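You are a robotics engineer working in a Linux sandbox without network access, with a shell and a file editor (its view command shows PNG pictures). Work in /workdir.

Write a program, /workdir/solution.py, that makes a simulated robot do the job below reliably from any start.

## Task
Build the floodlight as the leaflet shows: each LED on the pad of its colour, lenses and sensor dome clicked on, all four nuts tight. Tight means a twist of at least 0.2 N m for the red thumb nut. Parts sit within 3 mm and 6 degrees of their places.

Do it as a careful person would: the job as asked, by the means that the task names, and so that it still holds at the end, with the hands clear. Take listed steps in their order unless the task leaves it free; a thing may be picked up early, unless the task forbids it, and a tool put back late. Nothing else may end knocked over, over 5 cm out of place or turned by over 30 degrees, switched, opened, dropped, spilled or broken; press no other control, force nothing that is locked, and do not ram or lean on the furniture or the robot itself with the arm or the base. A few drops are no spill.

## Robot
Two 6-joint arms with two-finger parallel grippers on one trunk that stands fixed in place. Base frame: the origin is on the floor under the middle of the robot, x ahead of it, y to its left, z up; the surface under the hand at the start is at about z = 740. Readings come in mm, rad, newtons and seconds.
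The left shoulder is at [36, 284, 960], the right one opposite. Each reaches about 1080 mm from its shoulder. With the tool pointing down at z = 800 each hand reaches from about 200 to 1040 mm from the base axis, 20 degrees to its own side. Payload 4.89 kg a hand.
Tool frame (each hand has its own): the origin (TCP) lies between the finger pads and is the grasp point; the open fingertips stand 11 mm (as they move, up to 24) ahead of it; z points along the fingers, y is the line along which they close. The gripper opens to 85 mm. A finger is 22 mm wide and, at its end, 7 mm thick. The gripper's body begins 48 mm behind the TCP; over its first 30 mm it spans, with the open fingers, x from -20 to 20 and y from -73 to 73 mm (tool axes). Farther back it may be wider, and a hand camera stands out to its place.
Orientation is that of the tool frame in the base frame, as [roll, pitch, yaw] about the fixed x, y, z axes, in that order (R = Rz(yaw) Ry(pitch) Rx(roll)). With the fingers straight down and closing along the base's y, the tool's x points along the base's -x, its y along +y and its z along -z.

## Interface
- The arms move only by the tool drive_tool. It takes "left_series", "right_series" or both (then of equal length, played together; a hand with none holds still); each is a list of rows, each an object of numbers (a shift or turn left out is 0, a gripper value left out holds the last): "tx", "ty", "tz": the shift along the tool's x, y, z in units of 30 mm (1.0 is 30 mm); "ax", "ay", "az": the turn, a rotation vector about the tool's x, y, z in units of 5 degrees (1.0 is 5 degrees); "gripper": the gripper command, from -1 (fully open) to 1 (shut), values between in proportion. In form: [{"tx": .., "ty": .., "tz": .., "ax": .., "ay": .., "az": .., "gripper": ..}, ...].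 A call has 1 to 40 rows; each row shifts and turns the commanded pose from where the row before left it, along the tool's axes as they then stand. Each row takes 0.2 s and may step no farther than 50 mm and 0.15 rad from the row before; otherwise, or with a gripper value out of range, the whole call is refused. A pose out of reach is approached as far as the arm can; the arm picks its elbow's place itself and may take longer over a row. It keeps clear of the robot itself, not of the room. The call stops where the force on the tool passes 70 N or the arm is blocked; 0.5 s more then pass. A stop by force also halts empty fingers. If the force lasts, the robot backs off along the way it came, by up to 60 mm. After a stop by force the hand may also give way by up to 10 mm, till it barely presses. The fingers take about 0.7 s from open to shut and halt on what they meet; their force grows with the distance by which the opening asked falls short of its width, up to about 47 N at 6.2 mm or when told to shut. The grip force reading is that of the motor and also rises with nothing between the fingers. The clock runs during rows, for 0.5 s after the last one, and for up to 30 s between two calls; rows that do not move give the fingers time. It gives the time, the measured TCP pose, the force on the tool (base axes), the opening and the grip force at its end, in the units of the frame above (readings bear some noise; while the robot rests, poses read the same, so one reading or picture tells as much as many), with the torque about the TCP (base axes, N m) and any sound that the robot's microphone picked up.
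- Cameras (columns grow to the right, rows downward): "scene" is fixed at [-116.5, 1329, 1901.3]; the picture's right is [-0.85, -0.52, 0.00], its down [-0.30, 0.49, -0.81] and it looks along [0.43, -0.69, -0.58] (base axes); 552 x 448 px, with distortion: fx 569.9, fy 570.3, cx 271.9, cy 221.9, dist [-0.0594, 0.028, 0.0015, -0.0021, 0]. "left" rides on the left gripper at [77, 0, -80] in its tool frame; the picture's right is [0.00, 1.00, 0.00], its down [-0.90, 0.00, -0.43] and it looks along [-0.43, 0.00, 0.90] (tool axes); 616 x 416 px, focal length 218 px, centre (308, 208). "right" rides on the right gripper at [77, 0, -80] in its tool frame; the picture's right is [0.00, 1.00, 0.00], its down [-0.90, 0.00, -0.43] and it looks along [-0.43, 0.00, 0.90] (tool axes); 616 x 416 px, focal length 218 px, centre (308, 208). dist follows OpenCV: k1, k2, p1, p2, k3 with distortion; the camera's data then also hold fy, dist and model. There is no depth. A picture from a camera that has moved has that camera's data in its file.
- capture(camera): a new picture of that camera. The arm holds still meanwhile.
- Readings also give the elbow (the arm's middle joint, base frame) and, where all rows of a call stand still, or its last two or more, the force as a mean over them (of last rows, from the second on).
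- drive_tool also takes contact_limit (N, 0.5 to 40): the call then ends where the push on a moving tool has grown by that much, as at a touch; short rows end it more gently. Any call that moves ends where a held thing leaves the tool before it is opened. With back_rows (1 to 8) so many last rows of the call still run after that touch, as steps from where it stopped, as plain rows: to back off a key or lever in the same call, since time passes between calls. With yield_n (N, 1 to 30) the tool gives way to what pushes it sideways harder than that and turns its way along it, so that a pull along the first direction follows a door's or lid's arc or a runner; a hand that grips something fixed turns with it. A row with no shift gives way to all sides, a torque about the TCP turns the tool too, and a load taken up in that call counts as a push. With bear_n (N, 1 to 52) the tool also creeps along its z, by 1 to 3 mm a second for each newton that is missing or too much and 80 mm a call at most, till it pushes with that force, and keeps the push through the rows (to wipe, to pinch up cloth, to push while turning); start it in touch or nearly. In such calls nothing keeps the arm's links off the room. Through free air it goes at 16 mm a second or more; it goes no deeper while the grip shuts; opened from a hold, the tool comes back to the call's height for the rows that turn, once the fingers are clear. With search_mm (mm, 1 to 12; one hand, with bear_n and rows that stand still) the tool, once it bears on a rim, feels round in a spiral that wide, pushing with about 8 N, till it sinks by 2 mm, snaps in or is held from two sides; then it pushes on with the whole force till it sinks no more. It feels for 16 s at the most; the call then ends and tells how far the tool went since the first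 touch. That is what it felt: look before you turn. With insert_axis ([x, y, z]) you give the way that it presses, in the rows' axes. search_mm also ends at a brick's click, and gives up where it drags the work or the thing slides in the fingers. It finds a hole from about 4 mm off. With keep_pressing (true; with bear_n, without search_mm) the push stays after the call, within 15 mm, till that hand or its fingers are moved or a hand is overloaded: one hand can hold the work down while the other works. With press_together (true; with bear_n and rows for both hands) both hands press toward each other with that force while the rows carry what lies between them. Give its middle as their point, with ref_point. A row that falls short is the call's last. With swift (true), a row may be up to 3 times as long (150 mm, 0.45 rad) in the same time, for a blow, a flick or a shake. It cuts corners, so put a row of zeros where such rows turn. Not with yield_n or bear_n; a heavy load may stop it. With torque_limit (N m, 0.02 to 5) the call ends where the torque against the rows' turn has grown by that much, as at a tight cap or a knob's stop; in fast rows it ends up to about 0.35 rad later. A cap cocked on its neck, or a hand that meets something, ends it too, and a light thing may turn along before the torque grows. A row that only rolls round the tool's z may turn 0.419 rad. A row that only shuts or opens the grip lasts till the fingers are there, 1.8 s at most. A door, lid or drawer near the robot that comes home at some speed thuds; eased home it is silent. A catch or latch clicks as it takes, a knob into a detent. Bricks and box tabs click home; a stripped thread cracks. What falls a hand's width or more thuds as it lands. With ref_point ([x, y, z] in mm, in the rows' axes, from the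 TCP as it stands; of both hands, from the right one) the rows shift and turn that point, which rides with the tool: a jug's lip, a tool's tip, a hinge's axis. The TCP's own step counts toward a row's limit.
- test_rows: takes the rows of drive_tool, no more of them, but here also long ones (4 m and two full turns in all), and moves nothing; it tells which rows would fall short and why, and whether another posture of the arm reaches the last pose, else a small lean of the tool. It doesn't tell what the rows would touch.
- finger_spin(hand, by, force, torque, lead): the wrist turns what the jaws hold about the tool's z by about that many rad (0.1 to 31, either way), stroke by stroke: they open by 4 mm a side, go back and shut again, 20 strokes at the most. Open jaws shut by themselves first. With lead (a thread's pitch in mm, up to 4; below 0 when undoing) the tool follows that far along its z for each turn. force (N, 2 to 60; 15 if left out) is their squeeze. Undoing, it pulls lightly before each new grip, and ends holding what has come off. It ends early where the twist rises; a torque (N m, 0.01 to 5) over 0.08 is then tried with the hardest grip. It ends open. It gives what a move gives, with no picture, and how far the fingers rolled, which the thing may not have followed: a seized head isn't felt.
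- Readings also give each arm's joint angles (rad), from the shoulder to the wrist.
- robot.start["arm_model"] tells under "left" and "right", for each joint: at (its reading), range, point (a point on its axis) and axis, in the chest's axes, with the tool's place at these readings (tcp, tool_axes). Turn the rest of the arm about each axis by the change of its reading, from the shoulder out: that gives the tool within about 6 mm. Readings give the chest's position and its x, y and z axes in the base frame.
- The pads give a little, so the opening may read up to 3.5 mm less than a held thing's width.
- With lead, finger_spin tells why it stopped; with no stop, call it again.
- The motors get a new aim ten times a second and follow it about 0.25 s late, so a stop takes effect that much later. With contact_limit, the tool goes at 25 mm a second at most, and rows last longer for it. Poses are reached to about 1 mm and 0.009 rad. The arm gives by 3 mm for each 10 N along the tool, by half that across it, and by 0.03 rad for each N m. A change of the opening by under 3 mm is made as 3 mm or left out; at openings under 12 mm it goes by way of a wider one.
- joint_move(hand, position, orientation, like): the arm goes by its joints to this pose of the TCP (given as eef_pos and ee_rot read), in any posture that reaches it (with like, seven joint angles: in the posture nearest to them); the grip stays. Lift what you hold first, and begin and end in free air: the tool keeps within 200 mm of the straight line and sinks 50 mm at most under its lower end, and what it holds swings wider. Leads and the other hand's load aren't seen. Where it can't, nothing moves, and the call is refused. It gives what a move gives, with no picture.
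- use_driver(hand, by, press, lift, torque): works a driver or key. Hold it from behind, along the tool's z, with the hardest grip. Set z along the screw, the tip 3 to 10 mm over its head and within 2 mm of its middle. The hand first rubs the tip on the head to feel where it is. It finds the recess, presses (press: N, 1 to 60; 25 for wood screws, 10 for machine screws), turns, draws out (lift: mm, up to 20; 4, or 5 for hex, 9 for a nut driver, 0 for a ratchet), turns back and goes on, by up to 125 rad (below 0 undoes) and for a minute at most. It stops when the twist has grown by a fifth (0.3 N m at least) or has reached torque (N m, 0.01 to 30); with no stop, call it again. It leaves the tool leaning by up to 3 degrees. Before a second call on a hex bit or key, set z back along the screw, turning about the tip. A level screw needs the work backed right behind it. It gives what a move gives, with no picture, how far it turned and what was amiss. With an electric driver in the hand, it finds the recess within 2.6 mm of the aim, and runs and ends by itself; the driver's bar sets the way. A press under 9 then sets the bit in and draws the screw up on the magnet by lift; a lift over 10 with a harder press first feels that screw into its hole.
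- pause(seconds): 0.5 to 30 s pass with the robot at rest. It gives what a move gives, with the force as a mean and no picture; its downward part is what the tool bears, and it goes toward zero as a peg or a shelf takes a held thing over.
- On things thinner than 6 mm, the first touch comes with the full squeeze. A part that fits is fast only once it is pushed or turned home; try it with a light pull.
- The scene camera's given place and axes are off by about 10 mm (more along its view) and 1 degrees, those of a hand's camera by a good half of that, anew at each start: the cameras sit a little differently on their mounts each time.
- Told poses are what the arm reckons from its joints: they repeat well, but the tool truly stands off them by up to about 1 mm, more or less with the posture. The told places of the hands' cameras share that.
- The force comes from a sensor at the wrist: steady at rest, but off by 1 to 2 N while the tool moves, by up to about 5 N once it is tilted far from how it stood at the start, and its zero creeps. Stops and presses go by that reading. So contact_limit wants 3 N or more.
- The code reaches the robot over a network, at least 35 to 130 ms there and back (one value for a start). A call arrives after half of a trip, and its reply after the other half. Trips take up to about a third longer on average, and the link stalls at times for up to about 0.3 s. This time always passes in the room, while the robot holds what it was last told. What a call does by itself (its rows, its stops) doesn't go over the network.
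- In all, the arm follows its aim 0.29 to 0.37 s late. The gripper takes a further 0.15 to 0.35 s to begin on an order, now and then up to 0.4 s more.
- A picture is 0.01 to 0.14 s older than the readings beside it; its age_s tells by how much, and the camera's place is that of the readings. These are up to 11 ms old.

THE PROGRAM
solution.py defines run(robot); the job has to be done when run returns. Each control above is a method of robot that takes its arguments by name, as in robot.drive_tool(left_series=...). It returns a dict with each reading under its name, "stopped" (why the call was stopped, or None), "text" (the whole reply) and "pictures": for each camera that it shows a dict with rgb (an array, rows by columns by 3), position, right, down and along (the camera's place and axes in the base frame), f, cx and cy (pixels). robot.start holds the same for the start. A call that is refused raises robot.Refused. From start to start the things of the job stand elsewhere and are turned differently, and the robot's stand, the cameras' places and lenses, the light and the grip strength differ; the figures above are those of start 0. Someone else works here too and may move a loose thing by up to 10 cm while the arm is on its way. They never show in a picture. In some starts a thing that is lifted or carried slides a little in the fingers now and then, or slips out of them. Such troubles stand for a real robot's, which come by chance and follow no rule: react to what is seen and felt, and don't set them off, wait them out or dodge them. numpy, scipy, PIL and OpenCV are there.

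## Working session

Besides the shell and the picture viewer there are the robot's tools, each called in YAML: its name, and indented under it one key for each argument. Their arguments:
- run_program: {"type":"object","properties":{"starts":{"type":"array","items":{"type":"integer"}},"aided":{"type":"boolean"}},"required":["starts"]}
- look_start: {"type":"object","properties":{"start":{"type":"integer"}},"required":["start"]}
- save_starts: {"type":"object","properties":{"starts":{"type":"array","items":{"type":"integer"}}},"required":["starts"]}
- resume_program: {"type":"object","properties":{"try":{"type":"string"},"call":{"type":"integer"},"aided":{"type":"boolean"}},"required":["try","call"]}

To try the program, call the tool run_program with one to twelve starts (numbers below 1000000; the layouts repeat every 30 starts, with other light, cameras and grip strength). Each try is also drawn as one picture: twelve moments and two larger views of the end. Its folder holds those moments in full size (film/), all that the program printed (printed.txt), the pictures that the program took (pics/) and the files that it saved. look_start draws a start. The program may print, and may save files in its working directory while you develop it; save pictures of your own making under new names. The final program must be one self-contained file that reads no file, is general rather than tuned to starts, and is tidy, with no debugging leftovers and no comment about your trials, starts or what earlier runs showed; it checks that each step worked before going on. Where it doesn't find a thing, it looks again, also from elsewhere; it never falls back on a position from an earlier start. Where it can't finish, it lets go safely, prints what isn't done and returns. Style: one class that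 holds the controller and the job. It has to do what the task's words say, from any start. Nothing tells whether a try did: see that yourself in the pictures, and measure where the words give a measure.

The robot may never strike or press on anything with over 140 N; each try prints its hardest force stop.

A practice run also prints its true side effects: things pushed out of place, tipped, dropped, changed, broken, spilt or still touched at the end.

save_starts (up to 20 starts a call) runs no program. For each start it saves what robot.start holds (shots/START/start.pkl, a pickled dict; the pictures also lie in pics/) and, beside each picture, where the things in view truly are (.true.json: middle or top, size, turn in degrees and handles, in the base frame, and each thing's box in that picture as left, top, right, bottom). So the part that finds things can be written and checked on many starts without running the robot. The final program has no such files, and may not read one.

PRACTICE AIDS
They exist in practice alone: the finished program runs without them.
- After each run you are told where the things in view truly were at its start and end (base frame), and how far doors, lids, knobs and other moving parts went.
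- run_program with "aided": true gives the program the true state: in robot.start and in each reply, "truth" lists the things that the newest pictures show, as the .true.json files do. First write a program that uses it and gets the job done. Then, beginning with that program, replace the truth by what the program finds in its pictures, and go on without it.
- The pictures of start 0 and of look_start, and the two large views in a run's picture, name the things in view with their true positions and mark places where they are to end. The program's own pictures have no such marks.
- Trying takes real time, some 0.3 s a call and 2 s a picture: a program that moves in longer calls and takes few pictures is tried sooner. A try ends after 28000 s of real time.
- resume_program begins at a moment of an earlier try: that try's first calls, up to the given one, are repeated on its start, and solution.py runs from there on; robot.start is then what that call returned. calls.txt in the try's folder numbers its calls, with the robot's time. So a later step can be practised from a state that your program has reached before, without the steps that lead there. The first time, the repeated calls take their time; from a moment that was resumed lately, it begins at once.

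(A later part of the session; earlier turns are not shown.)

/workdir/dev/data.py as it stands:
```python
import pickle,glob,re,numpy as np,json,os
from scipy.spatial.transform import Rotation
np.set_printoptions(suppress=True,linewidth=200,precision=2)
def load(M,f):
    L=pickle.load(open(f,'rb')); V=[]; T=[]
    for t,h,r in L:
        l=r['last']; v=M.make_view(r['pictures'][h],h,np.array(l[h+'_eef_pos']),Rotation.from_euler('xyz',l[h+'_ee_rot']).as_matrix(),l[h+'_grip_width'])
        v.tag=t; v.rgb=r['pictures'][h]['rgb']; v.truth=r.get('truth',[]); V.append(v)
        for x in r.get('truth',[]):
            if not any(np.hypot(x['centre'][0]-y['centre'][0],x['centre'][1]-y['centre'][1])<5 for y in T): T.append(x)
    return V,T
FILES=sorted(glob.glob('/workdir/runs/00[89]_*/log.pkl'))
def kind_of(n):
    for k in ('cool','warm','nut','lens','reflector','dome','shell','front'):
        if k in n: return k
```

```bash
cd /workdir/dev && cat p4.py && cat t_plan.py
```

```text
# ---------------------------------------------------------------- reach and clearance

ARM_FOLD, ARM_SPAN, WRIST_TURN, CROSSING = 140.0, 811.0, 2.7, 175.0
CAMERA = np.array([77.0, 0.0, -80.0])
LEANS = (0.0, 0.15, -0.15, 0.3, -0.3, 0.45, -0.45, 0.6, -0.6, 0.67, 0.8, -0.8, -0.9)
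HOVER, SHOVE = 20.0, 60.0
WANDER = 100.0  # how far someone else may have moved a loose part


def posture(hand, poses):
    """How the arm stands at tool poses: its heading, how far and which way they lie out of its reach,
    and its wrist's joints."""
    side = SIDE[hand]
    shoulder = np.array([60.0, 420.0 * side, 960.0])
    axes = tool_axes(poses[..., 3], poses[..., 4])
    last = poses[..., :3] - 242 * axes[..., 2]
    dx, dy, _ = np.moveaxis(last - shoulder, -1, 0)
    heading = np.arctan2(dy, dx) + side * np.arcsin(134 / np.maximum(np.hypot(dx, dy), 135))
    ahead, across = about_z(heading)[..., 0], about_z(heading)[..., 1]
    first = last - 100 * unit(np.cross(axes[..., 2], across))
    span = np.hypot(((first - shoulder) * ahead).sum(-1), first[..., 2] - shoulder[2])
    return Record(axes=axes, heading=heading, excess=np.maximum(span - ARM_SPAN, ARM_FOLD - span),
                  outward=ahead * np.sign(span - ARM_SPAN / 2)[..., None],
                  joints=np.stack([last, first, first + side * 127 * across], -2))


def unwound(hand, poses):
    """The poses with their yaws taken within half a turn of the arm's heading."""
    poses = np.array(poses, float)
    heading = posture(hand, poses).heading
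    poses[..., 3] = heading + wrap(poses[..., 3] - heading)
    return poses


def raised(poses, heights):
    return poses + np.multiply.outer(heights, [0, 0, 1, 0, 0])


def extent(name):
    return KINDS[name].half * (np.sqrt(2) if KINDS[name].square else 1.0)


def discs(hand, poses, opening, load=None):
    """Level discs (x, y, z, radius) that bound from below the six corners of the fingertips, the rest of the hand,
    the wrist and the load."""
    tip, half = tip_length(opening), opening / 2
    balls = [(x, s * (half + 3.5), tip - 4, 4) for s in (-1, 1) for x in (-7.5, 0, 7.5)]
    for s in (-1, 1):
        balls += [(0, s * (half + 7), tip - 14, 8), (0, s * (half + 7), tip - 28, 10),
                  (0, s * (half + 11), tip - 52, 16), (0, s * 56, -56, 22), (0, s * 18, -66, 25), (0, s * 25, -100, 36)]
    balls = np.array(balls + [(82, 0, -100, 22), (-42, 0, -102, 20), (0, 0, -140, 40), (0, 0, -185, 50)], float)
    arm = posture(hand, poses)
    middles = np.concatenate([poses[..., None, :3] + balls[:, :3] @ np.swapaxes(arm.axes, -1, -2), arm.joints], -2)
    radii = np.r_[balls[:, 3], 62, 62, 62]
    middles[..., 2] -= radii
    if load:
        bottom = poses[..., :3] + about_z(poses[..., 3]) @ load.offset
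        middles = np.concatenate([middles, bottom[..., None, :]], -2)
        radii = np.r_[radii, extent(load.kind)]
    return np.concatenate([middles, np.broadcast_to(radii[:, None], middles.shape[:-1] + (1,))], -1)


def outline_discs(part):
    """Small discs along the outline of a part."""
    half = KINDS[part.kind].half
    points = ring(half, 0)
    if KINDS[part.kind].square:
        points *= half / np.abs(points).max(1, keepdims=True)
    return np.c_[placed(points, part), np.full(len(points), 2.0)]


def prisms(thing, pieces):
    """Upright prisms (x, y, yaw, half length, half width, corner radius, top) round a thing's pieces."""
    if is_stray(thing):
        points = placed(np.concatenate(pieces), thing)
        return [[*thing.middle[:2], 0, 0, 0, np.hypot(*(points - thing.middle).T[:2]).max(), points[:, 2].max()]]
    rows = []
    for piece in pieces:
        low, high = piece.min(0), piece.max(0)
        halves = (high - low)[:2] / 2
        radius = halves[0] if len(piece) > 8 else 0.0
        rows.append([*placed((low + high) / 2, thing)[:2], thing.yaw, *(halves - radius), radius,
                     thing.place[2] + high[2]])
    return rows


def leaflet_prisms(room):
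    """The leaflet as a flight of stairs."""
    stairs = [box((x, LEAFLET_DEPTH), room.leaflet.ys, (0, (x + 10) * LEAFLET_SLOPE))
              for x in np.arange(0, LEAFLET_DEPTH, 10)]
    return prisms(Record(place=np.array([room.leaflet.x, 0, room.table]), yaw=0.0), stairs)


def block(top, xs=(0, 2000), ys=(-2000, 2000)):
    return prisms(Record(place=np.zeros(3), yaw=0.0), [box(xs, ys, (0, top))])


def gaps(rounds, obstacles):
    """For each disc and prism: the gap seen from above, and how far the prism's top is over the disc."""
    x, y, yaw, length, width, radius, top = np.array(obstacles).T
    dx, dy = rounds[..., 0, None] - x, rounds[..., 1, None] - y
    u = np.abs(dx * np.cos(yaw) + dy * np.sin(yaw)) - length
    v = np.abs(dy * np.cos(yaw) - dx * np.sin(yaw)) - width
    aside = np.hypot(np.maximum(u, 0), np.maximum(v, 0)) + np.minimum(np.maximum(u, v), 0)
    return aside - radius - rounds[..., 3, None], top - rounds[..., 2, None]


def clearance(rounds, obstacles):
    """The least gap between discs and the prisms that reach up to them."""
    aside, over = gaps(rounds, obstacles)
    return np.where(over > 0, aside, 1e3).min((-1, -2))


def headroom(rounds, obstacles, near, margin):
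    """By how much discs have to rise to be a margin over all prisms that are this near."""
    aside, over = gaps(rounds, obstacles)
    return np.where(aside < near, over + margin, 0).max((-1, -2)).clip(0)


# ---------------------------------------------------------------- routes

def within_reach(hand, poses, opening, load, wall):
    """The poses, shifted where the arm would not reach them or would touch the wall."""
    poses = np.array(poses, float)
    for _ in range(2):
        arm = posture(hand, poses)
        poses[:, :3] -= 1.03 * np.maximum(arm.excess, 0)[:, None] * arm.outward
        rounds = discs(hand, poses, opening, load)
        poses[:, 1] += np.maximum(wall + 5 - (rounds[..., 1] - rounds[..., 3]).min(-1), 0)
    return poses


def spaced(corners, step):
    """Poses along straight lines between corners, near enough to each other for one row each."""
    poses = [corners[0]]
    for start, goal in zip(corners, corners[1:]):
        rows = max(np.linalg.norm((goal - start)[:3]) / step, np.linalg.norm((goal - start)[3:]) / 0.13, 1)
        poses += list(np.linspace(start, goal, int(np.ceil(rows)) + 1)[1:])
    return np.array(poses)


def detours(hand, start, goal):
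    """Ways from a start to a goal with one corner."""
    middle = (start + goal)[:2] / 2
    for x, y, _ in np.r_[ring(130, 0, middle=goal[:2]), ring(70, 0, middle=middle), ring(140, 0, middle=middle)][::6]:
        if x > 420 and -CROSSING < SIDE[hand] * y < 400:
            before, after = (np.linalg.norm(end[:2] - (x, y)) for end in (start, goal))
            yield [start, np.r_[x, y, (start + (goal - start) * before / (before + after))[2:]], goal]


def route(hand, start, goal, opening, load, hurdles, room):
    """Poses that lead straight up, over the hurdles and as far down toward a goal as these allow.

    A load is carried low and rather round things than over them.
    """
    def over_hurdles(corners):
        poses = within_reach(hand, spaced(corners, 35), opening, load, room.ys[0])
        return raised(poses, headroom(discs(hand, poses, opening, load), hurdles, 14, 10))

    def risk(poses):
        bottoms = discs(hand, poses, opening, load)[:, -1:]
        over_things = (gaps(bottoms, [prism for prism in hurdles if prism[5] < WANDER])[0] < 10).sum((1, 2)) > 1
        return (bottoms[:, 0, 2] - room.table + 25 * over_things).sum()

    if load:
        ends = [np.r_[end[:2], min(start[2], goal[2]), end[3:]] for end in (start, goal)]
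        line = min(map(over_hurdles, [ends, *detours(hand, *ends)]), key=risk)
    else:
        line = over_hurdles([start, goal])
    end = raised(line[-1], max(goal[2] - line[-1, 2], 0))
    line[:, 2] = maximum_filter1d(line[:, 2], 3)
    up, down = raised(start, max(line[0, 2] - start[2], 0)), raised(end, max(line[-1, 2] - end[2], 0))
    path = spaced([start, up, up, *line[1:-1], down, down, end], 38)
    return spaced([start, *within_reach(hand, path, opening, load, room.ys[0])[1:]], 42)[1:]


# ---------------------------------------------------------------- grasps

def tool_poses(hand, load, places, yaws):
    """Poses of the tool that bring a held part to these places and yaws."""
    places, yaws = np.broadcast_arrays(places, np.asarray(yaws)[..., None] - load.yaw)
    tcps = places - about_z(yaws[..., 0]) @ load.offset
    return unwound(hand, np.concatenate([tcps, yaws[..., :1], np.full_like(yaws[..., :1], load.lean)], -1))


def off_the_table(rounds, table):
    """Whether the camera, the gripper's body and the wrist keep well over the table."""
    return rounds[..., -7:, 2].min(-1) > table + 10


def merits(hand, poses, lift, opening, obstacles, table):
    """How good the poses are to come down to from a height; minus infinity where they won't do."""
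    arm, rounds = posture(hand, poses), discs(hand, poses, opening)
    gap = clearance(rounds, obstacles)
    excess = np.maximum(arm.excess, posture(hand, raised(poses, lift)).excess)
    twist = np.abs(poses[..., 3] - arm.heading)
    across = np.maximum(-SIDE[hand] * poses[..., 1], -SIDE[hand] * arm.joints[..., 0, 1])
    sound = (gap > 1.5) & (excess < 0) & (twist < WRIST_TURN) & (across < CROSSING) & off_the_table(rounds, table)
    merit = np.minimum(gap, 12) - 12 * np.abs(poses[..., 4]) - 0.8 * twist - 0.15 * (excess + 25).clip(0)
    return np.where(sound, merit, -np.inf)


def hidden(poses, part, obstacles):
    """Whether something stands between a part and the camera of a tool at these poses."""
    shares = np.linspace(0.25, 0.7, 6)[:, None]
    cameras = poses[:, :3] + tool_axes(poses[:, 3], poses[:, 4]) @ CAMERA
    near, far = np.r_[part.place, min(KINDS[part.kind].half, 25)], np.c_[cameras, np.zeros(len(poses))]
    return clearance(near + shares * (far - near)[:, None], obstacles) < 0


def flat_sided(name):
    return KINDS[name].square and name != "front"


def pinches(hand, part, leans):
    """Poses in which the fingers would close on a part's waist, each with its cost and with the change of lean
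    that brings the part nearer to upright. A skew grip is good only for moving the part."""
    kind, own = KINDS[part.kind], axes_of(part)
    lines = ring(1, 0)[::12] @ own.T if flat_sided(part.kind) else ring(1, 0)
    if flat_sided(part.kind) and is_stray(part) and part.kind not in LARGE:
        lines = np.r_[lines, ring(1, 0)[::2]]
    local = np.abs(lines @ own)
    skews = np.abs(lines[:, 2]) + local[:, 2] + flat_sided(part.kind) * local[:, :2].min(1)
    choices = (range(len(lines)), leans, np.linspace(-7, 7, 5) if any(leans) else [0.0],
               (-82.5, 82.5) if part.kind == "shell" else [0.0], (0, 1) if is_stray(part) else [0])
    line, lean, edge, wall, righting = (grid.ravel() for grid in np.meshgrid(*choices))
    yaw = np.arctan2(-lines[line, 0], lines[line, 1])
    tilt = np.arctan2(about_z(yaw)[..., 0] @ own[:, 2], own[2, 2]) * (skews[line] < 0.4)
    swing = righting * np.where(np.abs(tilt) > 1.7, np.sign(tilt) * QUARTER, tilt)
    depth = np.where((lean != 0) | is_stray(part), 3.0 + 2 * is_stray(part), kind.waist - kind.tips)
    axes = tool_axes(yaw, lean)
    tcps = (placed(UP * kind.waist, part) + wall[:, None] * lines[line] - edge[:, None] * axes[..., 0]
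            - (tip_length(kind.width) - depth)[:, None] * axes[..., 2])
    cost = (25 * (skews[line] - np.abs(swing)) + (60 if part.kind in LARGE else 10) * (lean + swing) ** 2
            + 0.2 * np.abs(edge))
    return unwound(hand, np.c_[tcps, yaw, lean]), swing, np.where(np.abs(lean + swing) < 0.92, cost, np.inf)


def swung(part, poses, swings):
    """A held part's surface relative to the TCP, in axes that yaw with the tool, after a change of lean."""
    axes = turn(np.multiply.outer(swings, [0.0, -1.0, 0.0])) @ about_z(-poses[..., 3])
    return (placed(surface(part.kind), part) - poses[..., None, :3]) @ np.swapaxes(axes, -1, -2)


def grasps(hand, part, leans, obstacles, table, tried=()):
    """The best ways in which a hand can take a part and could set it down on the table; new ways are preferred."""
    kind = KINDS[part.kind]
    poses, swings, cost = pinches(hand, part, leans)
    floor = block(part.place[2] + 3 if part.kind == "front" else table)
    shallow = headroom(discs(hand, poses, kind.width)[:, :6], obstacles + floor, 1.5, 2)
    poses = raised(poses, shallow)
    landings = np.c_[poses[:, :2], table - swung(part, poses, swings)[..., 2].min(1), poses[:, 3], poses[:, 4] + swings]
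    rounds = discs(hand, unwound(hand, landings), kind.width)
    drops = (table + 2 - rounds[:, :6, 2].min(1)).clip(0)
    cost += 2 * shallow + drops + 12 * sum((np.abs(poses - old) < [12, 12, 12, 0.2, 0.2]).all(1) for old in tried)
    cost[(shallow > 4 + 2 * is_stray(part)) | ~off_the_table(rounds, table - drops)] = np.inf
    lift = (placed(surface(part.kind), part) - placed(UP * kind.waist, part))[:, 2].max() + 3 + HOVER
    if not is_stray(part):
        cost += 8 * hidden(raised(poses, lift), part, obstacles)
    found = []
    for slack, tightness in ((14, 0), (7, 5)):
        merit = merits(hand, poses, lift, kind.width + slack, obstacles, table) - cost - tightness
        found += [Record(hand=hand, part=part, pose=poses[k], swing=swings[k], lift=lift, opening=kind.width + slack,
                         merit=merit[k]) for k in np.argsort(-merit)[:48] if np.isfinite(merit[k])]
    return found


def shove(hand, part, obstacles, table):
    """The best way in which a hand's shut fingertips can push a part to where it has more room."""
    points = placed(surface(part.kind), part)
    middle, (bottom, top) = points.mean(0), np.sort(points[:, 2])[[0, -1]]
    ways = ring(1, 0)[::2]
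    room = [clearance(np.c_[points, np.zeros(len(points))] + np.c_[ways * length, np.zeros(len(ways))][:, None]
                      + [0, 0, 6, 0], obstacles).clip(max=30) for length in np.linspace(0, SHOVE, 6)]
    gains = np.where(np.min(room, axis=0) > room[0] - 4, room[-1] - room[0], -np.inf)
    way, yaw, lean = (grid.ravel() for grid in np.meshgrid(range(len(ways)), np.radians(range(0, 360, 30)), LEANS))
    behind = ((middle - points) @ ways.T).max(0)[way, None] + 16
    tips = np.r_[middle[:2], (bottom + top) / 2] - behind * ways[way]
    poses = unwound(hand, np.c_[tips - tip_length(0) * tool_axes(yaw, lean)[..., 2], yaw, lean])
    poses = raised(poses, headroom(discs(hand, poses, 0)[:, :6], block(table), 1.5, 2))
    line = poses + np.linspace(0, SHOVE, 4)[:, None, None] * np.c_[ways, np.zeros((len(ways), 2))][way]
    merit = np.min([merits(hand, stage, 40, 0, obstacles, table) for stage in line], axis=0) + gains[way]
    return Record(hand=hand, line=line[:, merit.argmax()], merit=merit.max())


def hold(grasp, pose):
    """How the part of a grasp lies in the hand that has closed at this pose; a round part takes the hand's yaw."""
    part, kind = grasp.part, KINDS[grasp.part.kind]
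    if is_stray(part):
        points = swung(part, pose, grasp.swing)
        offset = np.r_[(points.min(0) + points.max(0))[:2] / 2, points[:, 2].min()]
        return Record(kind=part.kind, offset=offset, yaw=0.0, lean=pose[4] + grasp.swing)
    yaw = part.yaw - pose[3] if kind.square else 0.0
    squared = -wrap(yaw, QUARTER) if flat_sided(part.kind) else 0.0
    offset = about_z(squared - pose[3]) @ (part.place - pose[:3])
    offset[1] = 82.5 * np.round(offset[1] / 82.5)
    return Record(kind=part.kind, offset=offset, yaw=yaw + squared, lean=pose[4])
import pickle,time,numpy as np,mk,collections,sys
from data import kind_of
M=mk.module(); R=M.Record
LAY=pickle.load(open('LAY.pkl','rb'))
BASES={3:(820,15),4:(700,15),5:(810,-35),6:(800,-85),8:(750,-85),12:(650,15),15:(650,15),17:(800,-35),22:(800,15),25:(800,-35),29:(800,15),0:(700,15),23:(810,-35)}
def builder(k):
    b=M.Builder.__new__(M.Builder); T=LAY[k]
    c=BASES[k]; b.base=R(place=np.array([c[0],c[1],740.]),yaw=0.0,pads=['cool','warm','cool','warm'])
    b.room=R(table=740.,xs=(c[0]-400,c[0]+400),ys=(c[1]-605,c[1]+605),leaflet=R(x=c[0]+205,ys=(c[1]-210,c[1]+210)))
    b.slots=M.leaflet_slots(b.base.pads); b.load=b.gone=b.busy=None; b.tried=[]
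    b.loose=[R(kind=kind_of(t['name']),place=np.array([*t['centre'][:2],740.]),yaw=np.radians(t['yaw']),confirmed=False) for t in T if kind_of(t['name'])]
    return b
if __name__=='__main__':
  for k in map(int,sys.argv[1:]):
    b=builder(k); out=[]; t0=time.time()
    for slot in b.slots:
        seat=b.seat(slot); parts=[p for p in b.loose if p.kind==slot.kind]; takers=b.takers(seat)
        if not parts: continue
        g=next((g for g in b.grasps_of(parts,[0.0]) if (g.hand in takers or slot.kind=='shell') and b.entry(g.hand,seat,M.hold(g,g.pose)) is not None),None)
        if g is None:
            t1=time.time(); w=b.grasps_of(parts,M.LEANS); out.append('%s:SHIFT %s %.1fs'%(slot.kind[:3],w and '%.2f/%.0f'%(w[0].pose[4],w[0].merit),time.time()-t1)); part=w[0].part if w else parts[0]; b.forget(part)
        else:
            b.forget(g.part); b.load=M.hold(g,g.pose); pose=b.entry(g.hand,seat,b.load)
            P=M.route(g.hand,g.pose,M.raised(pose,M.SEATS[slot.kind].entry),M.KINDS[slot.kind].width,b.load,b.hurdles(),b.room)
            h=P[:,2]+b.load.offset[2]-740
            out.append('%s:m%.0f n%d h%.0f/%.0f e%.0f'%(slot.kind[:3],g.merit,len(P),np.median(h),h.max(),P[-1,2]-pose[2]))
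        b.load=b.gone=None; slot.done=True
    print(k,b.base.place[:2],'%.0fs'%(time.time()-t0),' '.join(out))
```

```bash
cd /workdir/dev && cat p5.py
```

```text
# ---------------------------------------------------------------- the controller and the job

TABLE_ABOUT = 740.0
SURVEY = [(480, 330, 0.0), (480, 110, 0.0), (600, -10, 0.0), (720, 110, 0.0), (800, 250, 0.15), (720, 330, 0.0)]
SURVEY_SHIFTS = [(0, 0), (45, 40), (-50, -40), (-45, 45), (40, -45)]
ROUND_THE_BASE = [(0, 0, 150, 0.0, 0.0), (0, 0, 150, 1.75, 0.0), (-20, 40, 240, 0.87, 0.0),
                  (-20, -40, 240, -0.87, 0.0), (0, 0, 150, -1.75, 0.0), (-70, 0, 150, 0.0, 0.6)]
LOOK_HEIGHT = 160.0
SLIDE_PER_PIXEL = 0.75
NUT_TORQUE = 0.3
TRIES = 10


class Builder:
    """Drives the arms and builds the floodlight. A step that goes wrong raises RuntimeError.

    A part is either fitted, on the list of loose ones, the load, or gone: out of the hand, and not looked at since.
    """

    def __init__(self, robot):
        self.robot, self.reading = robot, robot.start
        self.aim = {hand: self.frame(hand) for hand in SIDE}
        self.mount = {hand: np.zeros(6) for hand in SIDE}
        self.scans = dict.fromkeys(SIDE, 0)
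        self.room = Record(table=TABLE_ABOUT, ys=(-2000, 2000), leaflet=None)
        self.base = self.load = self.gone = self.busy = None
        self.slots, self.loose, self.tried = [], [], []
        self.fast = False

    # ------------------------------------------------------------ readings

    def frame(self, hand):
        return Record(place=np.array(self.reading[hand + "_eef_pos"], float),
                      axes=Rotation.from_euler("xyz", self.reading[hand + "_ee_rot"]).as_matrix())

    def pose(self, hand):
        frame = self.frame(hand)
        yaw = np.arctan2(-frame.axes[0, 1], frame.axes[1, 1])
        return unwound(hand, [*frame.place, yaw, np.arcsin(frame.axes[:, 2] @ about_z(yaw)[:, 0])])

    def opening(self, hand):
        return self.reading[hand + "_grip_width"]

    def push(self, hand):
        return self.reading[hand + "_force"][2]

    def stopped_by(self, words):
        return words in str(self.reading["stopped"])

    def note(self, reply):
        self.reading = reply
        self.fast |= "snap" in str(reply.get("heard"))

    def look(self, hand):
        frame = self.frame(hand)
        picture = self.robot.capture(camera=hand)["pictures"][hand]
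        return register(make_view(picture, hand, frame.place, frame.axes, self.opening(hand)), self.mount[hand])

    # ------------------------------------------------------------ motion

    def drive(self, hand, rows, **options):
        self.note(self.robot.drive_tool(**{hand + "_series": rows}, **options))

    def track(self, hand, aim, stopped):
        """Reckons the commanded pose, from which the next rows start, out of the aim and the reading."""
        frame = self.frame(hand)
        shift, swing = frame.place - aim.place, Rotation.from_matrix(aim.axes.T @ frame.axes).as_rotvec()
        self.aim[hand] = Record(place=frame.place if stopped or np.abs(shift).max() > 3 else aim.place + 0.6 * shift,
                                axes=frame.axes if np.abs(swing).max() > 0.02 else aim.axes @ turn(0.15 * swing))

    def follow(self, hand, poses, **options):
        """Drives the tool through poses, a row for each. Tells whether it got to the end."""
        aim, rows = self.aim[hand], []
        for pose in poses:
            goal = Record(place=pose[:3], axes=tool_axes(*pose[3:]))
            shift = (goal.place - aim.place) @ aim.axes / 30
            swing = Rotation.from_matrix(aim.axes.T @ goal.axes).as_rotvec(degrees=True) / 5
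            rows.append(dict(zip(("tx", "ty", "tz", "ax", "ay", "az"), map(float, [*shift, *swing]))))
            aim = goal
        for first in range(0, len(rows), 40):
            self.drive(hand, rows[first:first + 40], **options)
            if self.reading["stopped"]:
                break
        self.track(hand, aim, self.reading["stopped"])
        self.check_load(hand)
        return not self.reading["stopped"] and np.linalg.norm(self.frame(hand).place - aim.place) < 12

    def check_load(self, hand):
        if self.load and (self.stopped_by("left the tool") or self.opening(hand) < self.load.least):
            self.let_go(hand)
            raise RuntimeError(f"the {self.gone.kind} part has slipped out of the fingers")

    def grip(self, hand, opening):
        self.drive(hand, [{"gripper": float(np.clip(1 - 2 * opening / 85, -1, 1))}])

    def hurdles(self):
        """What a travelling hand stays over, allowing for loose parts wherever they may lie by now."""
        if self.load:
            return block(self.room.table + 5) + self.things() + [
                np.add(row, [0, 0, 0, 0, 0, WANDER, -5]) for part in self.loose for row in prisms(part, bodies(part))]
        tallest = max([KINDS[slot.kind].height for slot in self.open_slots()], default=0.0)
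        things = block(self.room.table + (STUD_TOP + 14 + KINDS[self.gone.kind].height if self.gone else tallest))
        if self.base:
            things += prisms(self.base, [square(PLATE_HALF + 3, 0, STUD_TOP + 14)])
        return things + (self.things() if self.room.leaflet else [])

    def travel(self, hand, goal, opening=None):
        """Takes a hand through free air to a pose or over it, once the other hand is out of the way."""
        if self.busy not in (None, hand):
            self.park(self.busy)
        self.busy = hand
        if opening is not None and abs(opening - self.opening(hand)) > 1.5:
            self.rise(hand)
            self.grip(hand, opening)
        for _ in range(2):
            if self.follow(hand, route(hand, self.pose(hand), unwound(hand, goal), self.opening(hand), self.load,
                                       self.hurdles(), self.room)):
                return
            if not self.stopped_by("left the tool"):
                break
        raise RuntimeError(f"the {hand} arm did not get to its goal: {self.reading['stopped']}")

    def rise(self, hand):
        """Lifts a hand straight up until it is over all that stands near."""
        pose, hurdles = self.pose(hand), self.hurdles()
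        height = max(headroom(discs(hand, pose, opening, self.load), hurdles, 14, 6) for opening in (0, 85))
        if height:
            self.travel(hand, raised(pose, height + 4))

    def park(self, hand):
        self.travel(hand, [430, 360 * SIDE[hand], self.room.table + 310, 0, 0])
        self.busy = None

    def lower(self, hand, pose, step=5.0):
        """Goes to a pose slowly, stopping at a touch. Tells whether it got there."""
        return self.follow(hand, spaced([self.pose(hand), pose], step)[1:], contact_limit=4)

    def settle(self, hand, pose):
        """Gets to a pose exactly; the hop upward takes the servos out of their dead band."""
        for _ in range(4):
            miss = self.pose(hand) - pose
            if np.linalg.norm(miss[:2]) < 0.4 and abs(miss[2]) < 1.5 and np.abs(miss[3:]).max() < 0.006:
                return
            self.follow(hand, [raised(pose, 3), pose])

    def feel(self, hand, pose, height):
        """Comes down on a pose from a height. Gives how far over it the tool met something, and the idle force."""
        if not self.lower(hand, raised(pose, height)):
            return self.pose(hand)[2] - pose[2], self.push(hand) - 8
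        self.settle(hand, raised(pose, height))
        idle = self.push(hand)
        self.lower(hand, raised(pose, -4), 1.5)
        return self.pose(hand)[2] - pose[2], idle

    def ease(self, hand, idle):
        """Takes the push off the tool without leaving what it rests on."""
        for _ in range(3):
            push = self.push(hand) - idle
            if push > 4:
                self.drive(hand, [{"tz": float(-0.3 * (push - 2) / 30)}])
        self.track(hand, self.aim[hand], True)

    def press(self, hand, idle, forces, **options):
        """Pushes down harder and harder till something clicks or the tool sinks on without a click."""
        start = self.pose(hand)[2]
        for force in forces:
            if not self.fast and self.pose(hand)[2] > start - 3:
                self.drive(hand, [{}] * 4, bear_n=force, **options)
        if options:
            self.aim[hand] = self.frame(hand)
        self.ease(hand, idle)
        self.check_load(hand)

    # ------------------------------------------------------------ what stands where

    def open_slots(self):
        return [slot for slot in self.slots if not slot.done]

    def next_slot(self):
        """Within a step of the leaflet, the slots that are hardest to reach come first."""
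        return min(self.open_slots(), key=lambda slot: (slot.step, -slot.middle[0]))

    def exposed_slots(self):
        """The slots whose parts sit loosely, with nothing on top."""
        return [slot for slot in self.slots if slot.done and slot.kind in (*LEDS, "reflector") and any(
            other.step == slot.step + 1 and (other.middle == slot.middle).all() for other in self.open_slots())]

    def seat(self, slot):
        """A slot's part as it is to sit."""
        place = placed(np.r_[slot.middle, SEATS[slot.kind].seat], self.base)
        return Record(kind=slot.kind, place=place, yaw=self.base.yaw)

    def fitted(self):
        return [self.seat(slot) for slot in self.slots if slot.done]

    def things(self, *but):
        """Prisms round all that stands on the table, save some parts."""
        parts = [part for part in self.loose + self.fitted() if not any(part is other for other in but)]
        return (prisms(self.base, base_bodies()) + leaflet_prisms(self.room)
                + [row for part in parts for row in prisms(part, bodies(part))])

    def obstacles(self, *but):
        """All that a hand may meet when it comes down, save some parts."""
        return self.things(*but) + block(3000, ys=(-2000, self.room.ys[0]))

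    def entry(self, hand, seat, load):
        """The best pose from which a hand can set its load on a seat, or None."""
        poses = tool_poses(hand, load, seat.place, seat.yaw + QUARTER * np.arange(4))
        merit = merits(hand, poses, SEATS[seat.kind].entry + 4, KINDS[seat.kind].width + 10,
                       leaflet_prisms(self.room), self.room.table)
        return poses[merit.argmax()] if np.isfinite(merit.max()) else None

    def takers(self, seat):
        """The hands that reach a seat."""
        kind = KINDS[seat.kind]
        load = Record(kind=seat.kind, offset=-UP * (kind.tips + tip_length(kind.width)), yaw=0.0, lean=0.0)
        return [hand for hand in SIDE if self.entry(hand, seat, load) is not None]

    # ------------------------------------------------------------ getting to know the table

    def scan(self, hand):
        """Views of a hand's half of the table, from other places each time."""
        dx, dy = SURVEY_SHIFTS[self.scans[hand] % len(SURVEY_SHIFTS)]
        self.scans[hand] += 1
        views = []
        for x, y, lean in SURVEY:
            self.travel(hand, [x + dx, (y + dy) * SIDE[hand], self.room.table + 270, 0, lean], 85)
            views.append(self.look(hand))
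        return views

    def scan_all(self):
        return [view for hand in sorted(SIDE, key=lambda hand: hand != self.busy) for view in self.scan(hand)]

    def calibrate_hand(self, hand):
        """Scans with a hand and finds the error of its camera's mount on the base. Gives the views."""
        views, about = self.scan(hand), np.array([750, 0, self.room.table])
        guesses = [find_pads(register(view, np.zeros(6), 12), about, 300) for view in views]
        guess = max(filter(None, guesses), key=lambda found: found.score, default=None)
        if guess is None:
            raise RuntimeError("the base is not in sight")
        middle = np.array([min(guess.place[0] + 10, 770), guess.place[1], self.room.table, 0, 0])
        for offset in ROUND_THE_BASE:
            self.travel(hand, middle + offset)
            views.append(self.look(hand))
        base = calibrate(views, guess, self.room.table)
        if base is None:
            raise RuntimeError("the views of the base do not agree")
        if self.base is None:
            self.base = base
            self.measure_table(hand)
            base = calibrate(views, base, self.room.table) or base
        self.base, self.mount[hand] = base, base.mount
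        return [register(view, base.mount) for view in views]

    def measure_table(self, hand):
        """Takes the table's height from a touch on the base's plate, between its two near pads."""
        spot = placed(np.array([-PAD_PITCH - 30, 0, PLATE_TOP + tip_length(0)]), self.base)
        pose = unwound(hand, [*spot, self.base.yaw - SIDE[hand] * QUARTER, 0])
        self.travel(hand, pose, 0)
        height, _ = self.feel(hand, pose, 8)
        self.rise(hand)
        if abs(height) < 3:
            self.room.table += height

    def make_out_room(self, views):
        room = find_room(views, self.room.table)
        if room is None:
            views += self.scan_all()
            raise RuntimeError("the table and the leaflet cannot be made out")
        self.room = room

    def get_bearings(self):
        for hand in SIDE:
            self.attempt(self.park, hand)
        views = [view for hand in SIDE for view in self.attempt(self.calibrate_hand, hand)]
        self.slots = leaflet_slots(self.base.pads)
        self.attempt(self.make_out_room, views)
        self.loose = find_parts(views, self.room, self.base, KINDS)

    # ------------------------------------------------------------ looking again

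    def look_round(self, spot):
        """Close views of a spot from all sides."""
        hand = max(SIDE, key=lambda hand: SIDE[hand] * spot[1] + 60 * (hand == self.busy))
        views = []
        for yaw in posture(hand, np.r_[spot, 0, 0]).heading + np.linspace(-2.4, 2.4, 5):
            x, y, _ = spot - about_z(yaw) @ [60, 0, 0]
            self.travel(hand, [max(x, 330), y, self.room.table + 140, yaw, 0], 85)
            views.append(self.look(hand))
        return views

    def look_for(self, name, spot):
        """The best match near a spot for a part that is not on the list."""
        for _ in range(2):
            part = find_again(self.look_round(spot), name, spot, self.loose + self.fitted(), self.room, self.base)
            if part.score < LEAST_SCORE or np.linalg.norm((part.place - spot)[:2]) < 60:
                break
            spot = part.place
        return part

    def leads(self, name):
        """Where a missing part may be: where it was last, then wherever a scan shows its looks."""
        if self.gone and self.gone.kind == name:
            yield self.gone.place
        views = unexplained(self.scan_all(), name, self.loose + self.fitted(), self.room, self.base)
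        middle, span = np.mean([self.room.xs, self.room.ys], axis=1), np.ptp(self.room.ys) / 2
        yield from blobs(views, name, middle, span, self.room.table, 6, 110)

    def track_down(self, name):
        """A missing part: the first sure match, or else the best of all."""
        matches = []
        for spot in self.leads(name):
            matches.append(self.look_for(name, spot))
            if matches[-1].score > SURE_SCORE:
                break
        if not any(match.score > LEAST_SCORE for match in matches):
            raise RuntimeError(f"a {name} part is not in sight")
        return max(matches, key=lambda match: match.score)

    def take_stock(self):
        """Strikes those parts off the list that are not where it says."""
        seen = find_parts(self.scan_all(), self.room, self.base, KINDS)
        self.loose = [part for part in self.loose if is_stray(part) or any(
            other.kind == part.kind and np.linalg.norm(other.place - part.place) < 10 for other in seen)]

    def account(self):
        """Finds the parts that are missing from the list, and sets those that lie askew upright on the table."""
        for _ in range(TRIES):
            counts = Counter(slot.kind for slot in self.open_slots()) - Counter(part.kind for part in self.loose)
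            strays = [part for part in self.loose if is_stray(part)]
            if counts:
                self.loose.append(self.track_down(self.gone.kind if self.gone else next(iter(counts))))
                self.gone = None
            elif strays:
                self.shift_aside(strays, SIDE)
            else:
                return
        raise RuntimeError("a part does not stay upright")

    def look_over(self, hand, slot):
        self.travel(hand, [*self.seat(slot).place[:2], self.room.table + LOOK_HEIGHT, self.base.yaw, 0], 0)
        return self.look(hand)

    def find_base(self, views, slot, span, least):
        """Finds the base anew by what lies on top while a slot is being filled. Tells whether it did."""
        shown = [s for s in self.slots if s.step == slot.step or s.kind in ("front", "nut") and s.done]
        layer = [edge for s in shown for edge in moved(fitted_edges(s.kind) if s.done else s.under, s.middle)]
        base = fit(views, layer, self.base, span, span / 200)
        if base.score > least:
            self.base.place[:2], self.base.yaw = base.place[:2], base.yaw
        return base.score > least

    def sight(self, hand, slot):
        """A slot's seat as a hand's camera shows it."""
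        view = self.look_over(hand, slot)
        if not self.find_base([view], slot, 14, SOUND_MATCH):
            if not self.find_base(self.look_round(self.base.place)[::2], slot, 110, 0.6):
                raise RuntimeError("the base is not where it was")
            view = self.look_over(hand, slot)
        seat = self.seat(slot)
        under = fit([view], slot.under, Record(place=np.r_[seat.place[:2], self.room.table], yaw=seat.yaw), 1.5)
        if under.score > SOUND_MATCH and np.linalg.norm((under.place - seat.place)[:2]) < 2.5:
            seat.place[:2] = under.place[:2]
        return seat
```

```bash
cd /workdir/dev && cat p6.py
```

```text
    # ------------------------------------------------------------ taking and moving parts

    def grasps_of(self, parts, leans, *but):
        """The ways of either hand to take one of these parts, the best first; some others may be thought away."""
        found = [grasp for part in parts for hand in SIDE
                 for grasp in grasps(hand, part, leans, self.obstacles(part, *but), self.room.table, self.tried)]
        return sorted(found, key=lambda g: np.linalg.norm(g.part.place - self.base.place) / 150 - g.merit)

    def forget(self, part):
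        self.loose, self.gone = [other for other in self.loose if other is not part], part

    def take_aim(self, grasp):
        """Looks at an upright part closely. Gives the grasp's pose for it as it stands, or None if it has moved."""
        part, kind = grasp.part, KINDS[grasp.part.kind]
        seen = fit([self.look(grasp.hand)], kind.edges, part, 14, 0.15 if kind.square else 0.0)
        if seen.score < SOUND_MATCH:
            if part.confirmed:
                return grasp.pose
            self.forget(part)
            raise RuntimeError(f"the {part.kind} part is not where it was")
        shifted, turned = np.linalg.norm(seen.place - part.place), seen.yaw - part.yaw
        along = turned * flat_sided(part.kind)
        pose = np.r_[seen.place + about_z(along) @ (grasp.pose[:3] - part.place), grasp.pose[3:] + [along, 0]]
        part.place, part.yaw = seen.place, seen.yaw
        return pose if shifted + abs(turned) * kind.half < 5 else None

    def pick(self, grasp):
        """Takes a part. Gives False if it stands too far off for this grasp."""
        hand, part, kind = grasp.hand, grasp.part, KINDS[grasp.part.kind]
        self.travel(hand, raised(grasp.pose, grasp.lift), grasp.opening)
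        free = self.lower(hand, raised(grasp.pose, grasp.lift))
        pose = grasp.pose if is_stray(part) or not free else self.take_aim(grasp)
        if pose is None:
            return False
        self.forget(part)
        self.tried.append(pose)
        if free:
            self.settle(hand, raised(pose, grasp.lift))
        short, width = (7, min(kind.width, kind.height)) if is_stray(part) else (2, kind.width)
        if not (free and self.lower(hand, pose) or self.pose(hand)[2] < pose[2] + short):
            raise RuntimeError(f"the fingers met something on the way to the {part.kind} part")
        asked = kind.width - 3 - 4 * is_stray(part) if part.kind == "reflector" else max(width - 10, 0)
        least = max(width - 4.5, asked + 1.2)
        self.grip(hand, asked)
        if not least < self.opening(hand) < kind.width + 2:
            self.grip(hand, grasp.opening)
            raise RuntimeError(f"the fingers did not close on the {part.kind} part")
        self.load = changed(hold(grasp, self.pose(hand)), part=part, least=least, view=self.look(hand))
        self.gone, self.fast = None, False
        if is_stray(part):
            self.turn_up(hand, grasp.swing)
        return True

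    def turn_up(self, hand, swing):
        """Lifts a stray part gently, since it may be caught on something, and swings it toward upright."""
        pose = self.pose(hand)
        if not self.follow(hand, spaced([pose, raised(pose, 20)], 5)[1:], contact_limit=10):
            self.let_go(hand)
            raise RuntimeError(f"the {self.gone.kind} part is caught on something")
        if swing:
            self.travel(hand, raised(pose, 35))
            self.travel(hand, self.pose(hand) + [0, 0, 0, 0, swing])

    def held(self, hand):
        """The load as it now stands."""
        pose, load = self.pose(hand), self.load
        return Record(kind=load.kind, place=pose[:3] + about_z(pose[3]) @ load.offset, yaw=pose[3] + load.yaw)

    def let_go(self, hand):
        self.gone, self.load = self.held(hand), None
        self.grip(hand, KINDS[self.gone.kind].width + 8)

    def free_pose(self, hand, takers, keep_out):
        """A pose that sets the load on a free spot of the table where one of these hands can take it."""
        kind, radius, table = KINDS[self.load.kind], extent(self.load.kind), self.room.table
        obstacles = self.obstacles() + keep_out
        spots = box(np.arange(max(380, self.room.xs[0] + radius + 30), 900, 15), np.arange(-405, 420, 15), [table])
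        room = clearance(np.c_[spots, np.full(len(spots), radius)][:, None], obstacles)
        upright = np.c_[spots + UP * 100, np.zeros((len(spots), 2))]
        excess = np.min([posture(taker, upright).excess * (SIDE[taker] * spots[:, 1] > radius - CROSSING)
                         for taker in takers], axis=0)
        wanted = 80 if is_stray(self.load.part) else 35
        cost = (np.linalg.norm(spots - self.pose(hand)[:3], axis=1) - 12 * np.minimum(room, wanted)
                + 3 * np.maximum(excess, -2 * wanted))
        for index in np.argsort(cost):
            if excess[index] < -25 and room[index] > kind.half - radius:
                yaws = np.radians(np.arange(0, 360, 15))
                poses = tool_poses(hand, self.load, spots[index], yaws)
                shapes = [outline_discs(changed(self.load, place=spots[index], yaw=yaw)) for yaw in yaws]
                merit = merits(hand, poses, 40, kind.width + 10, obstacles, table)
                merit[clearance(np.array(shapes), obstacles) < 3] = -np.inf
                if np.isfinite(merit.max()):
                    return poses[merit.argmax()]
        raise RuntimeError(f"there is no room to put the {self.load.kind} part down")

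    def put_down(self, hand, takers, keep_out=()):
        """Sets the load on the table. It goes back on the list if it is known to stand upright there."""
        pose, upright = self.free_pose(hand, takers, list(keep_out)), not is_stray(self.load.part)
        self.travel(hand, pose)
        height, idle = self.feel(hand, pose, 8)
        self.ease(hand, idle)
        self.let_go(hand)
        if upright and abs(height) < 2.5:
            self.gone.place[2] = self.room.table
            self.loose, self.gone = self.loose + [changed(self.gone, confirmed=False)], None
        self.rise(hand)

    def push_aside(self, part):
        """Pushes a part to where it has more room. Tells whether there was a way to."""
        push = max((shove(hand, part, self.obstacles(part), self.room.table) for hand in SIDE), key=lambda p: p.merit)
        if np.isinf(push.merit):
            return False
        self.travel(push.hand, push.line[0], 0)
        self.forget(part)
        if self.lower(push.hand, push.line[0]):
            self.lower(push.hand, push.line[-1])
        self.rise(push.hand)
        return True

    def make_room(self, part, keep_out):
        """Frees a part that no hand can take: moves a neighbour, pushes the part, or gives up a fitted neighbour."""
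        def apart(other):
            return np.linalg.norm((other.place - part.place)[:2]) - extent(other.kind)

        (x, y, _), reach = part.place, KINDS[part.kind].half + 100
        near = sorted((other for other in self.loose if other is not part and apart(other) < reach), key=apart)
        if self.grasps_of([part], LEANS, *near):
            for other in sorted(near, key=lambda other: not self.grasps_of([part], LEANS, other)):
                if self.grasps_of([other], LEANS):
                    yard = block(self.room.table + 1, (x - reach, x + reach), (y - reach, y + reach))
                    return self.shift_aside([other], SIDE, [*keep_out, *yard])
        if self.push_aside(part):
            return
        slot = min(self.exposed_slots(), key=lambda slot: apart(self.seat(slot)), default=None)
        if slot is None or apart(self.seat(slot)) > 60:
            self.forget(part)
            raise RuntimeError(f"no hand can take the {part.kind} part")
        slot.done, self.gone = False, self.seat(slot)

    def shift_aside(self, parts, takers, keep_out=()):
        """Moves one of these parts to a free spot, or works toward that."""
        ways = self.grasps_of(parts, LEANS)
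        if not ways:
            self.make_room(parts[0], keep_out)
        elif self.pick(ways[0]):
            self.put_down(ways[0].hand, takers, keep_out)

    def clear_surroundings(self):
        """Moves away the nuts and the dome where the floodlight, once it has grown, would keep the hands from them."""
        self.account()
        tower = self.obstacles(*self.loose) + prisms(self.base, [square(PLATE_HALF + 3, 0, STUD_TOP)])
        for part in [part for part in self.loose if part.kind in ("nut", "dome")]:
            if not any(grasps(hand, part, [0.0], tower, self.room.table) for hand in SIDE):
                if self.grasps_of([part], LEANS):
                    self.shift_aside([part], SIDE)
                    self.account()

    def pull_base(self):
        """Draws the base toward the robot by its lip until a hand reaches each stud with some reach to spare."""
        def shortfall():
            seats = [self.seat(slot) for slot in self.slots if slot.kind == "nut"]
            return next((way for way in range(-10, 150, 2) if all(
                self.takers(changed(seat, place=seat.place - [way, 0, 0])) for seat in seats)), 150) + 10

        for _ in range(2 * TRIES):
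            self.account()
            way, (x, y, _) = shortfall(), self.base.place
            if way <= 6:
                return
            track = block(self.room.table + 1, (x - PLATE_HALF - way - 8, x), (y - PLATE_HALF - 5, y + PLATE_HALF + 5))
            in_way = [part for part in self.loose if clearance(outline_discs(part), track) < 0]
            if in_way:
                self.shift_aside(in_way[:1], SIDE, track)
                continue
            hand = "left" if y > 0 else "right"
            hook = placed(np.array([10 - LIP_INSIDE, 0, PLATE_TOP + 1.5 + tip_length(0)]), self.base)
            pose = unwound(hand, [*hook, self.base.yaw - SIDE[hand] * QUARTER, 0])
            self.travel(hand, pose, 0)
            if self.lower(hand, raised(pose, 10)):
                self.settle(hand, raised(pose, 10))
                self.lower(hand, pose)
                self.follow(hand, spaced([pose, pose - [way + 4, 0, 0, 0, 0]], 4)[1:], contact_limit=25)
                self.base.place[0] += self.pose(hand)[0] - pose[0] + 4
                self.follow(hand, [self.pose(hand) + [3, 0, 0, 0, 0]])
            self.sight(hand, self.slots[0])
        raise RuntimeError("the base stays out of reach")

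    # ------------------------------------------------------------ fitting parts

    def bring(self, slot):
        """Takes a part upright with a hand that reaches a slot's seat with it, and sets it there."""
        for _ in range(TRIES):
            self.account()
            self.inspect()
            if self.next_slot().step < slot.step:
                raise RuntimeError(f"a {self.next_slot().kind} part has to be fitted anew")
            seat, parts = self.seat(slot), [part for part in self.loose if part.kind == slot.kind]
            takers = self.takers(seat)
            grasp = next((g for g in self.grasps_of(parts, [0.0]) if (g.hand in takers or slot.kind == "shell")
                          and self.entry(g.hand, seat, hold(g, g.pose)) is not None), None)
            if grasp is None:
                self.shift_aside(parts, takers)
                continue
            seat = self.sight(grasp.hand, slot)
            if self.pick(grasp):
                return self.set_in(grasp.hand, seat)
        raise RuntimeError(f"no {slot.kind} part could be taken")

    def set_in(self, hand, seat):
        """Lets the load down on its seat, feels for the way in if it rests too high, and lets go."""
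        name, fits = seat.kind, SEATS[seat.kind]
        pose = self.entry(hand, seat, self.load)
        if pose is None:
            raise RuntimeError(f"the {hand} hand does not reach the seat of the {name} part")
        self.travel(hand, raised(pose, fits.entry))
        view = self.look(hand)
        inside = fits.loose + min(SLIDE_PER_PIXEL * drift(self.load.view, view, self.load.part), 3)
        if name == "shell":
            held, along = self.held(hand), about_z(pose[3])[:, 0]
            seen = fit([view], KINDS[name].edges, held, 7)
            if seen.score > SOUND_MATCH:
                pose[:3] -= along * ((seen.place - held.place) @ along)
        height, idle = self.feel(hand, pose, fits.entry)
        for options in ({}, {"search_mm": 3}):
            if inside < height < fits.entry:
                self.press(hand, idle, [10], **options)
                height = self.pose(hand)[2] - pose[2]
        if not (-3 < height < inside + 1.5 or self.fast):
            raise RuntimeError(f"the {name} part does not go into its seat")
        if name in CLICKING:
            self.press(hand, idle, (15, 25, 35))
        self.ease(hand, idle)
        if name == "nut":
            self.gone, self.load = self.held(hand), None
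            self.screw_down(hand, pose)
        else:
            self.let_go(hand)

    def screw_down(self, hand, seated):
        """Spins a nut down its stud until the twist has risen to the torque."""
        for _ in range(TRIES):
            self.note(self.robot.finger_spin(hand=hand, by=31, lead=THREAD_PITCH, torque=NUT_TORQUE))
            self.aim[hand], self.fast = self.frame(hand), self.stopped_by("torque")
            if self.reading["stopped"] or self.pose(hand)[2] < seated[2] - 2:
                return

    def probe(self, part):
        """Feels with the fingertips by how much a part's top is too high. Gives that and the idle force."""
        kind, felt = KINDS[part.kind], []
        for aside in (82.5 * SIDE[self.busy], -82.5 * SIDE[self.busy]) if part.kind == "shell" else (0.0,):
            spot = changed(part, place=placed(np.array([0, aside, 0]), part))
            hand = min(self.takers(spot) or SIDE, key=lambda hand: hand != self.busy)
            pose = np.r_[spot.place + UP * (kind.height + tip_length(kind.probe)), self.base.yaw, 0]
            self.travel(hand, pose, kind.probe)
            felt.append(self.feel(hand, pose, 4))
        return max(felt, key=lambda touch: abs(touch[0]))

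    def fasten(self, hand, part, height, idle):
        """With the fingertips on a part that is in its seat: presses it home, or takes a nut anew and tightens it."""
        if part.kind in CLICKING:
            return self.press(hand, idle, (20, 30, 40, 47, 52))
        kind = KINDS[part.kind]
        seated = np.r_[part.place + UP * (kind.tips + tip_length(kind.width)), self.base.yaw, 0]
        self.travel(hand, seated, kind.width + 10)
        if self.lower(hand, raised(seated, max(height, 0))):
            self.screw_down(hand, seated)

    def check(self, slot):
        """Looks at a part that has been set in, feels its height and makes it fast. Tells whether it is home."""
        name, view = slot.kind, self.look_over(self.busy, slot)
        self.find_base([view], slot, 14, SOUND_MATCH)
        part = seat = self.seat(slot)
        seen = fit([view], seated_edges(name), seat, 10, 0.1 if KINDS[name].square else 0.0)
        if seen.score > SOUND_MATCH:
            part = changed(seen, kind=name)
        elif not self.fast:
            return False
        height, idle = self.probe(part)
        seen = fit([view], seated_edges(name), changed(part, place=part.place + UP * height), 6)
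        centred = np.linalg.norm((seen.place - seat.place)[:2]) < (3 if name == "nut" else 1.5)
        inside = -2.5 < height < (SEATS[name].loose + 0.8 if centred else HOME)
        if inside and (name == "nut" and height > HOME + 1 or name in (*CLICKING, "nut") and not self.fast):
            self.fasten(self.busy, part if name in CLICKING else seat, height, idle)
            height, _ = self.probe(part)
        self.rise(self.busy)
        home = -2.5 < height < HOME + self.fast and (self.fast or name != "nut")
        if inside and name == "nut" and not home:
            raise RuntimeError("the nut is on its stud, but not tight")
        return home

    def inspect(self):
        """After a mishap: checks the fitted parts that it may have upset."""
        for slot in self.exposed_slots():
            if slot.doubted:
                self.fast = False
                slot.done, slot.doubted = self.check(slot), False
                if not slot.done:
                    self.gone = self.seat(slot)
                    self.account()

    def fill_next(self):
        """Fits the next part; one that has left the hand close to its seat may be there already."""
        slot, gone = self.next_slot(), self.gone
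        if not (gone and gone.kind == slot.kind and np.linalg.norm((gone.place - self.seat(slot).place)[:2]) < 40):
            self.clear_surroundings()
            self.bring(slot)
        if not self.check(slot):
            self.account()
            raise RuntimeError(f"the {slot.kind} part did not sit right")
        slot.done, slot.doubted, self.gone = True, False, None

    # ------------------------------------------------------------ the job

    def make_safe(self):
        """Puts down what is held and lifts the hand clear."""
        if self.load:
            self.put_down(self.busy, [self.busy])
        if self.busy:
            self.rise(self.busy)

    def attempt(self, action, *arguments):
        """Does a step, and does it again if it goes wrong; every other time after a new look at the table."""
        for failures in range(TRIES):
            try:
                self.make_safe()
                if self.loose and failures in range(2, TRIES, 2):
                    self.take_stock()
                return action(*arguments)
            except (RuntimeError, self.robot.Refused) as trouble:
                print(f"Trying again: {trouble}.")
                for slot in self.slots:
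                    slot.doubted = True
        raise RuntimeError("the step failed each time")

    def build(self):
        self.get_bearings()
        self.attempt(self.pull_base)
        for _ in range(len(self.slots) + TRIES):
            self.attempt(self.fill_next)
            if not self.open_slots():
                return
        raise RuntimeError("the parts do not stay in their seats")

    def withdraw(self):
        """Lets down whatever is still held right where it is, and takes the hand out of the way."""
        if self.load:
            self.lower(self.busy, raised(self.pose(self.busy), -150))
            self.let_go(self.busy)
        if self.busy:
            self.park(self.busy)

    def run(self):
        try:
            self.build()
            print("The floodlight is built.")
        except RuntimeError as trouble:
            missing = ", ".join(slot.kind for slot in self.open_slots()) or "all parts"
            print(f"Stopped: {trouble}. Not fitted: {missing}.")
        for action in (self.make_safe, self.withdraw):
            try:
                action()
            except (RuntimeError, self.robot.Refused) as trouble:
                print(f"Trouble while taking the hands clear: {trouble}.")


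def run(robot):
    Builder(robot).run()
```

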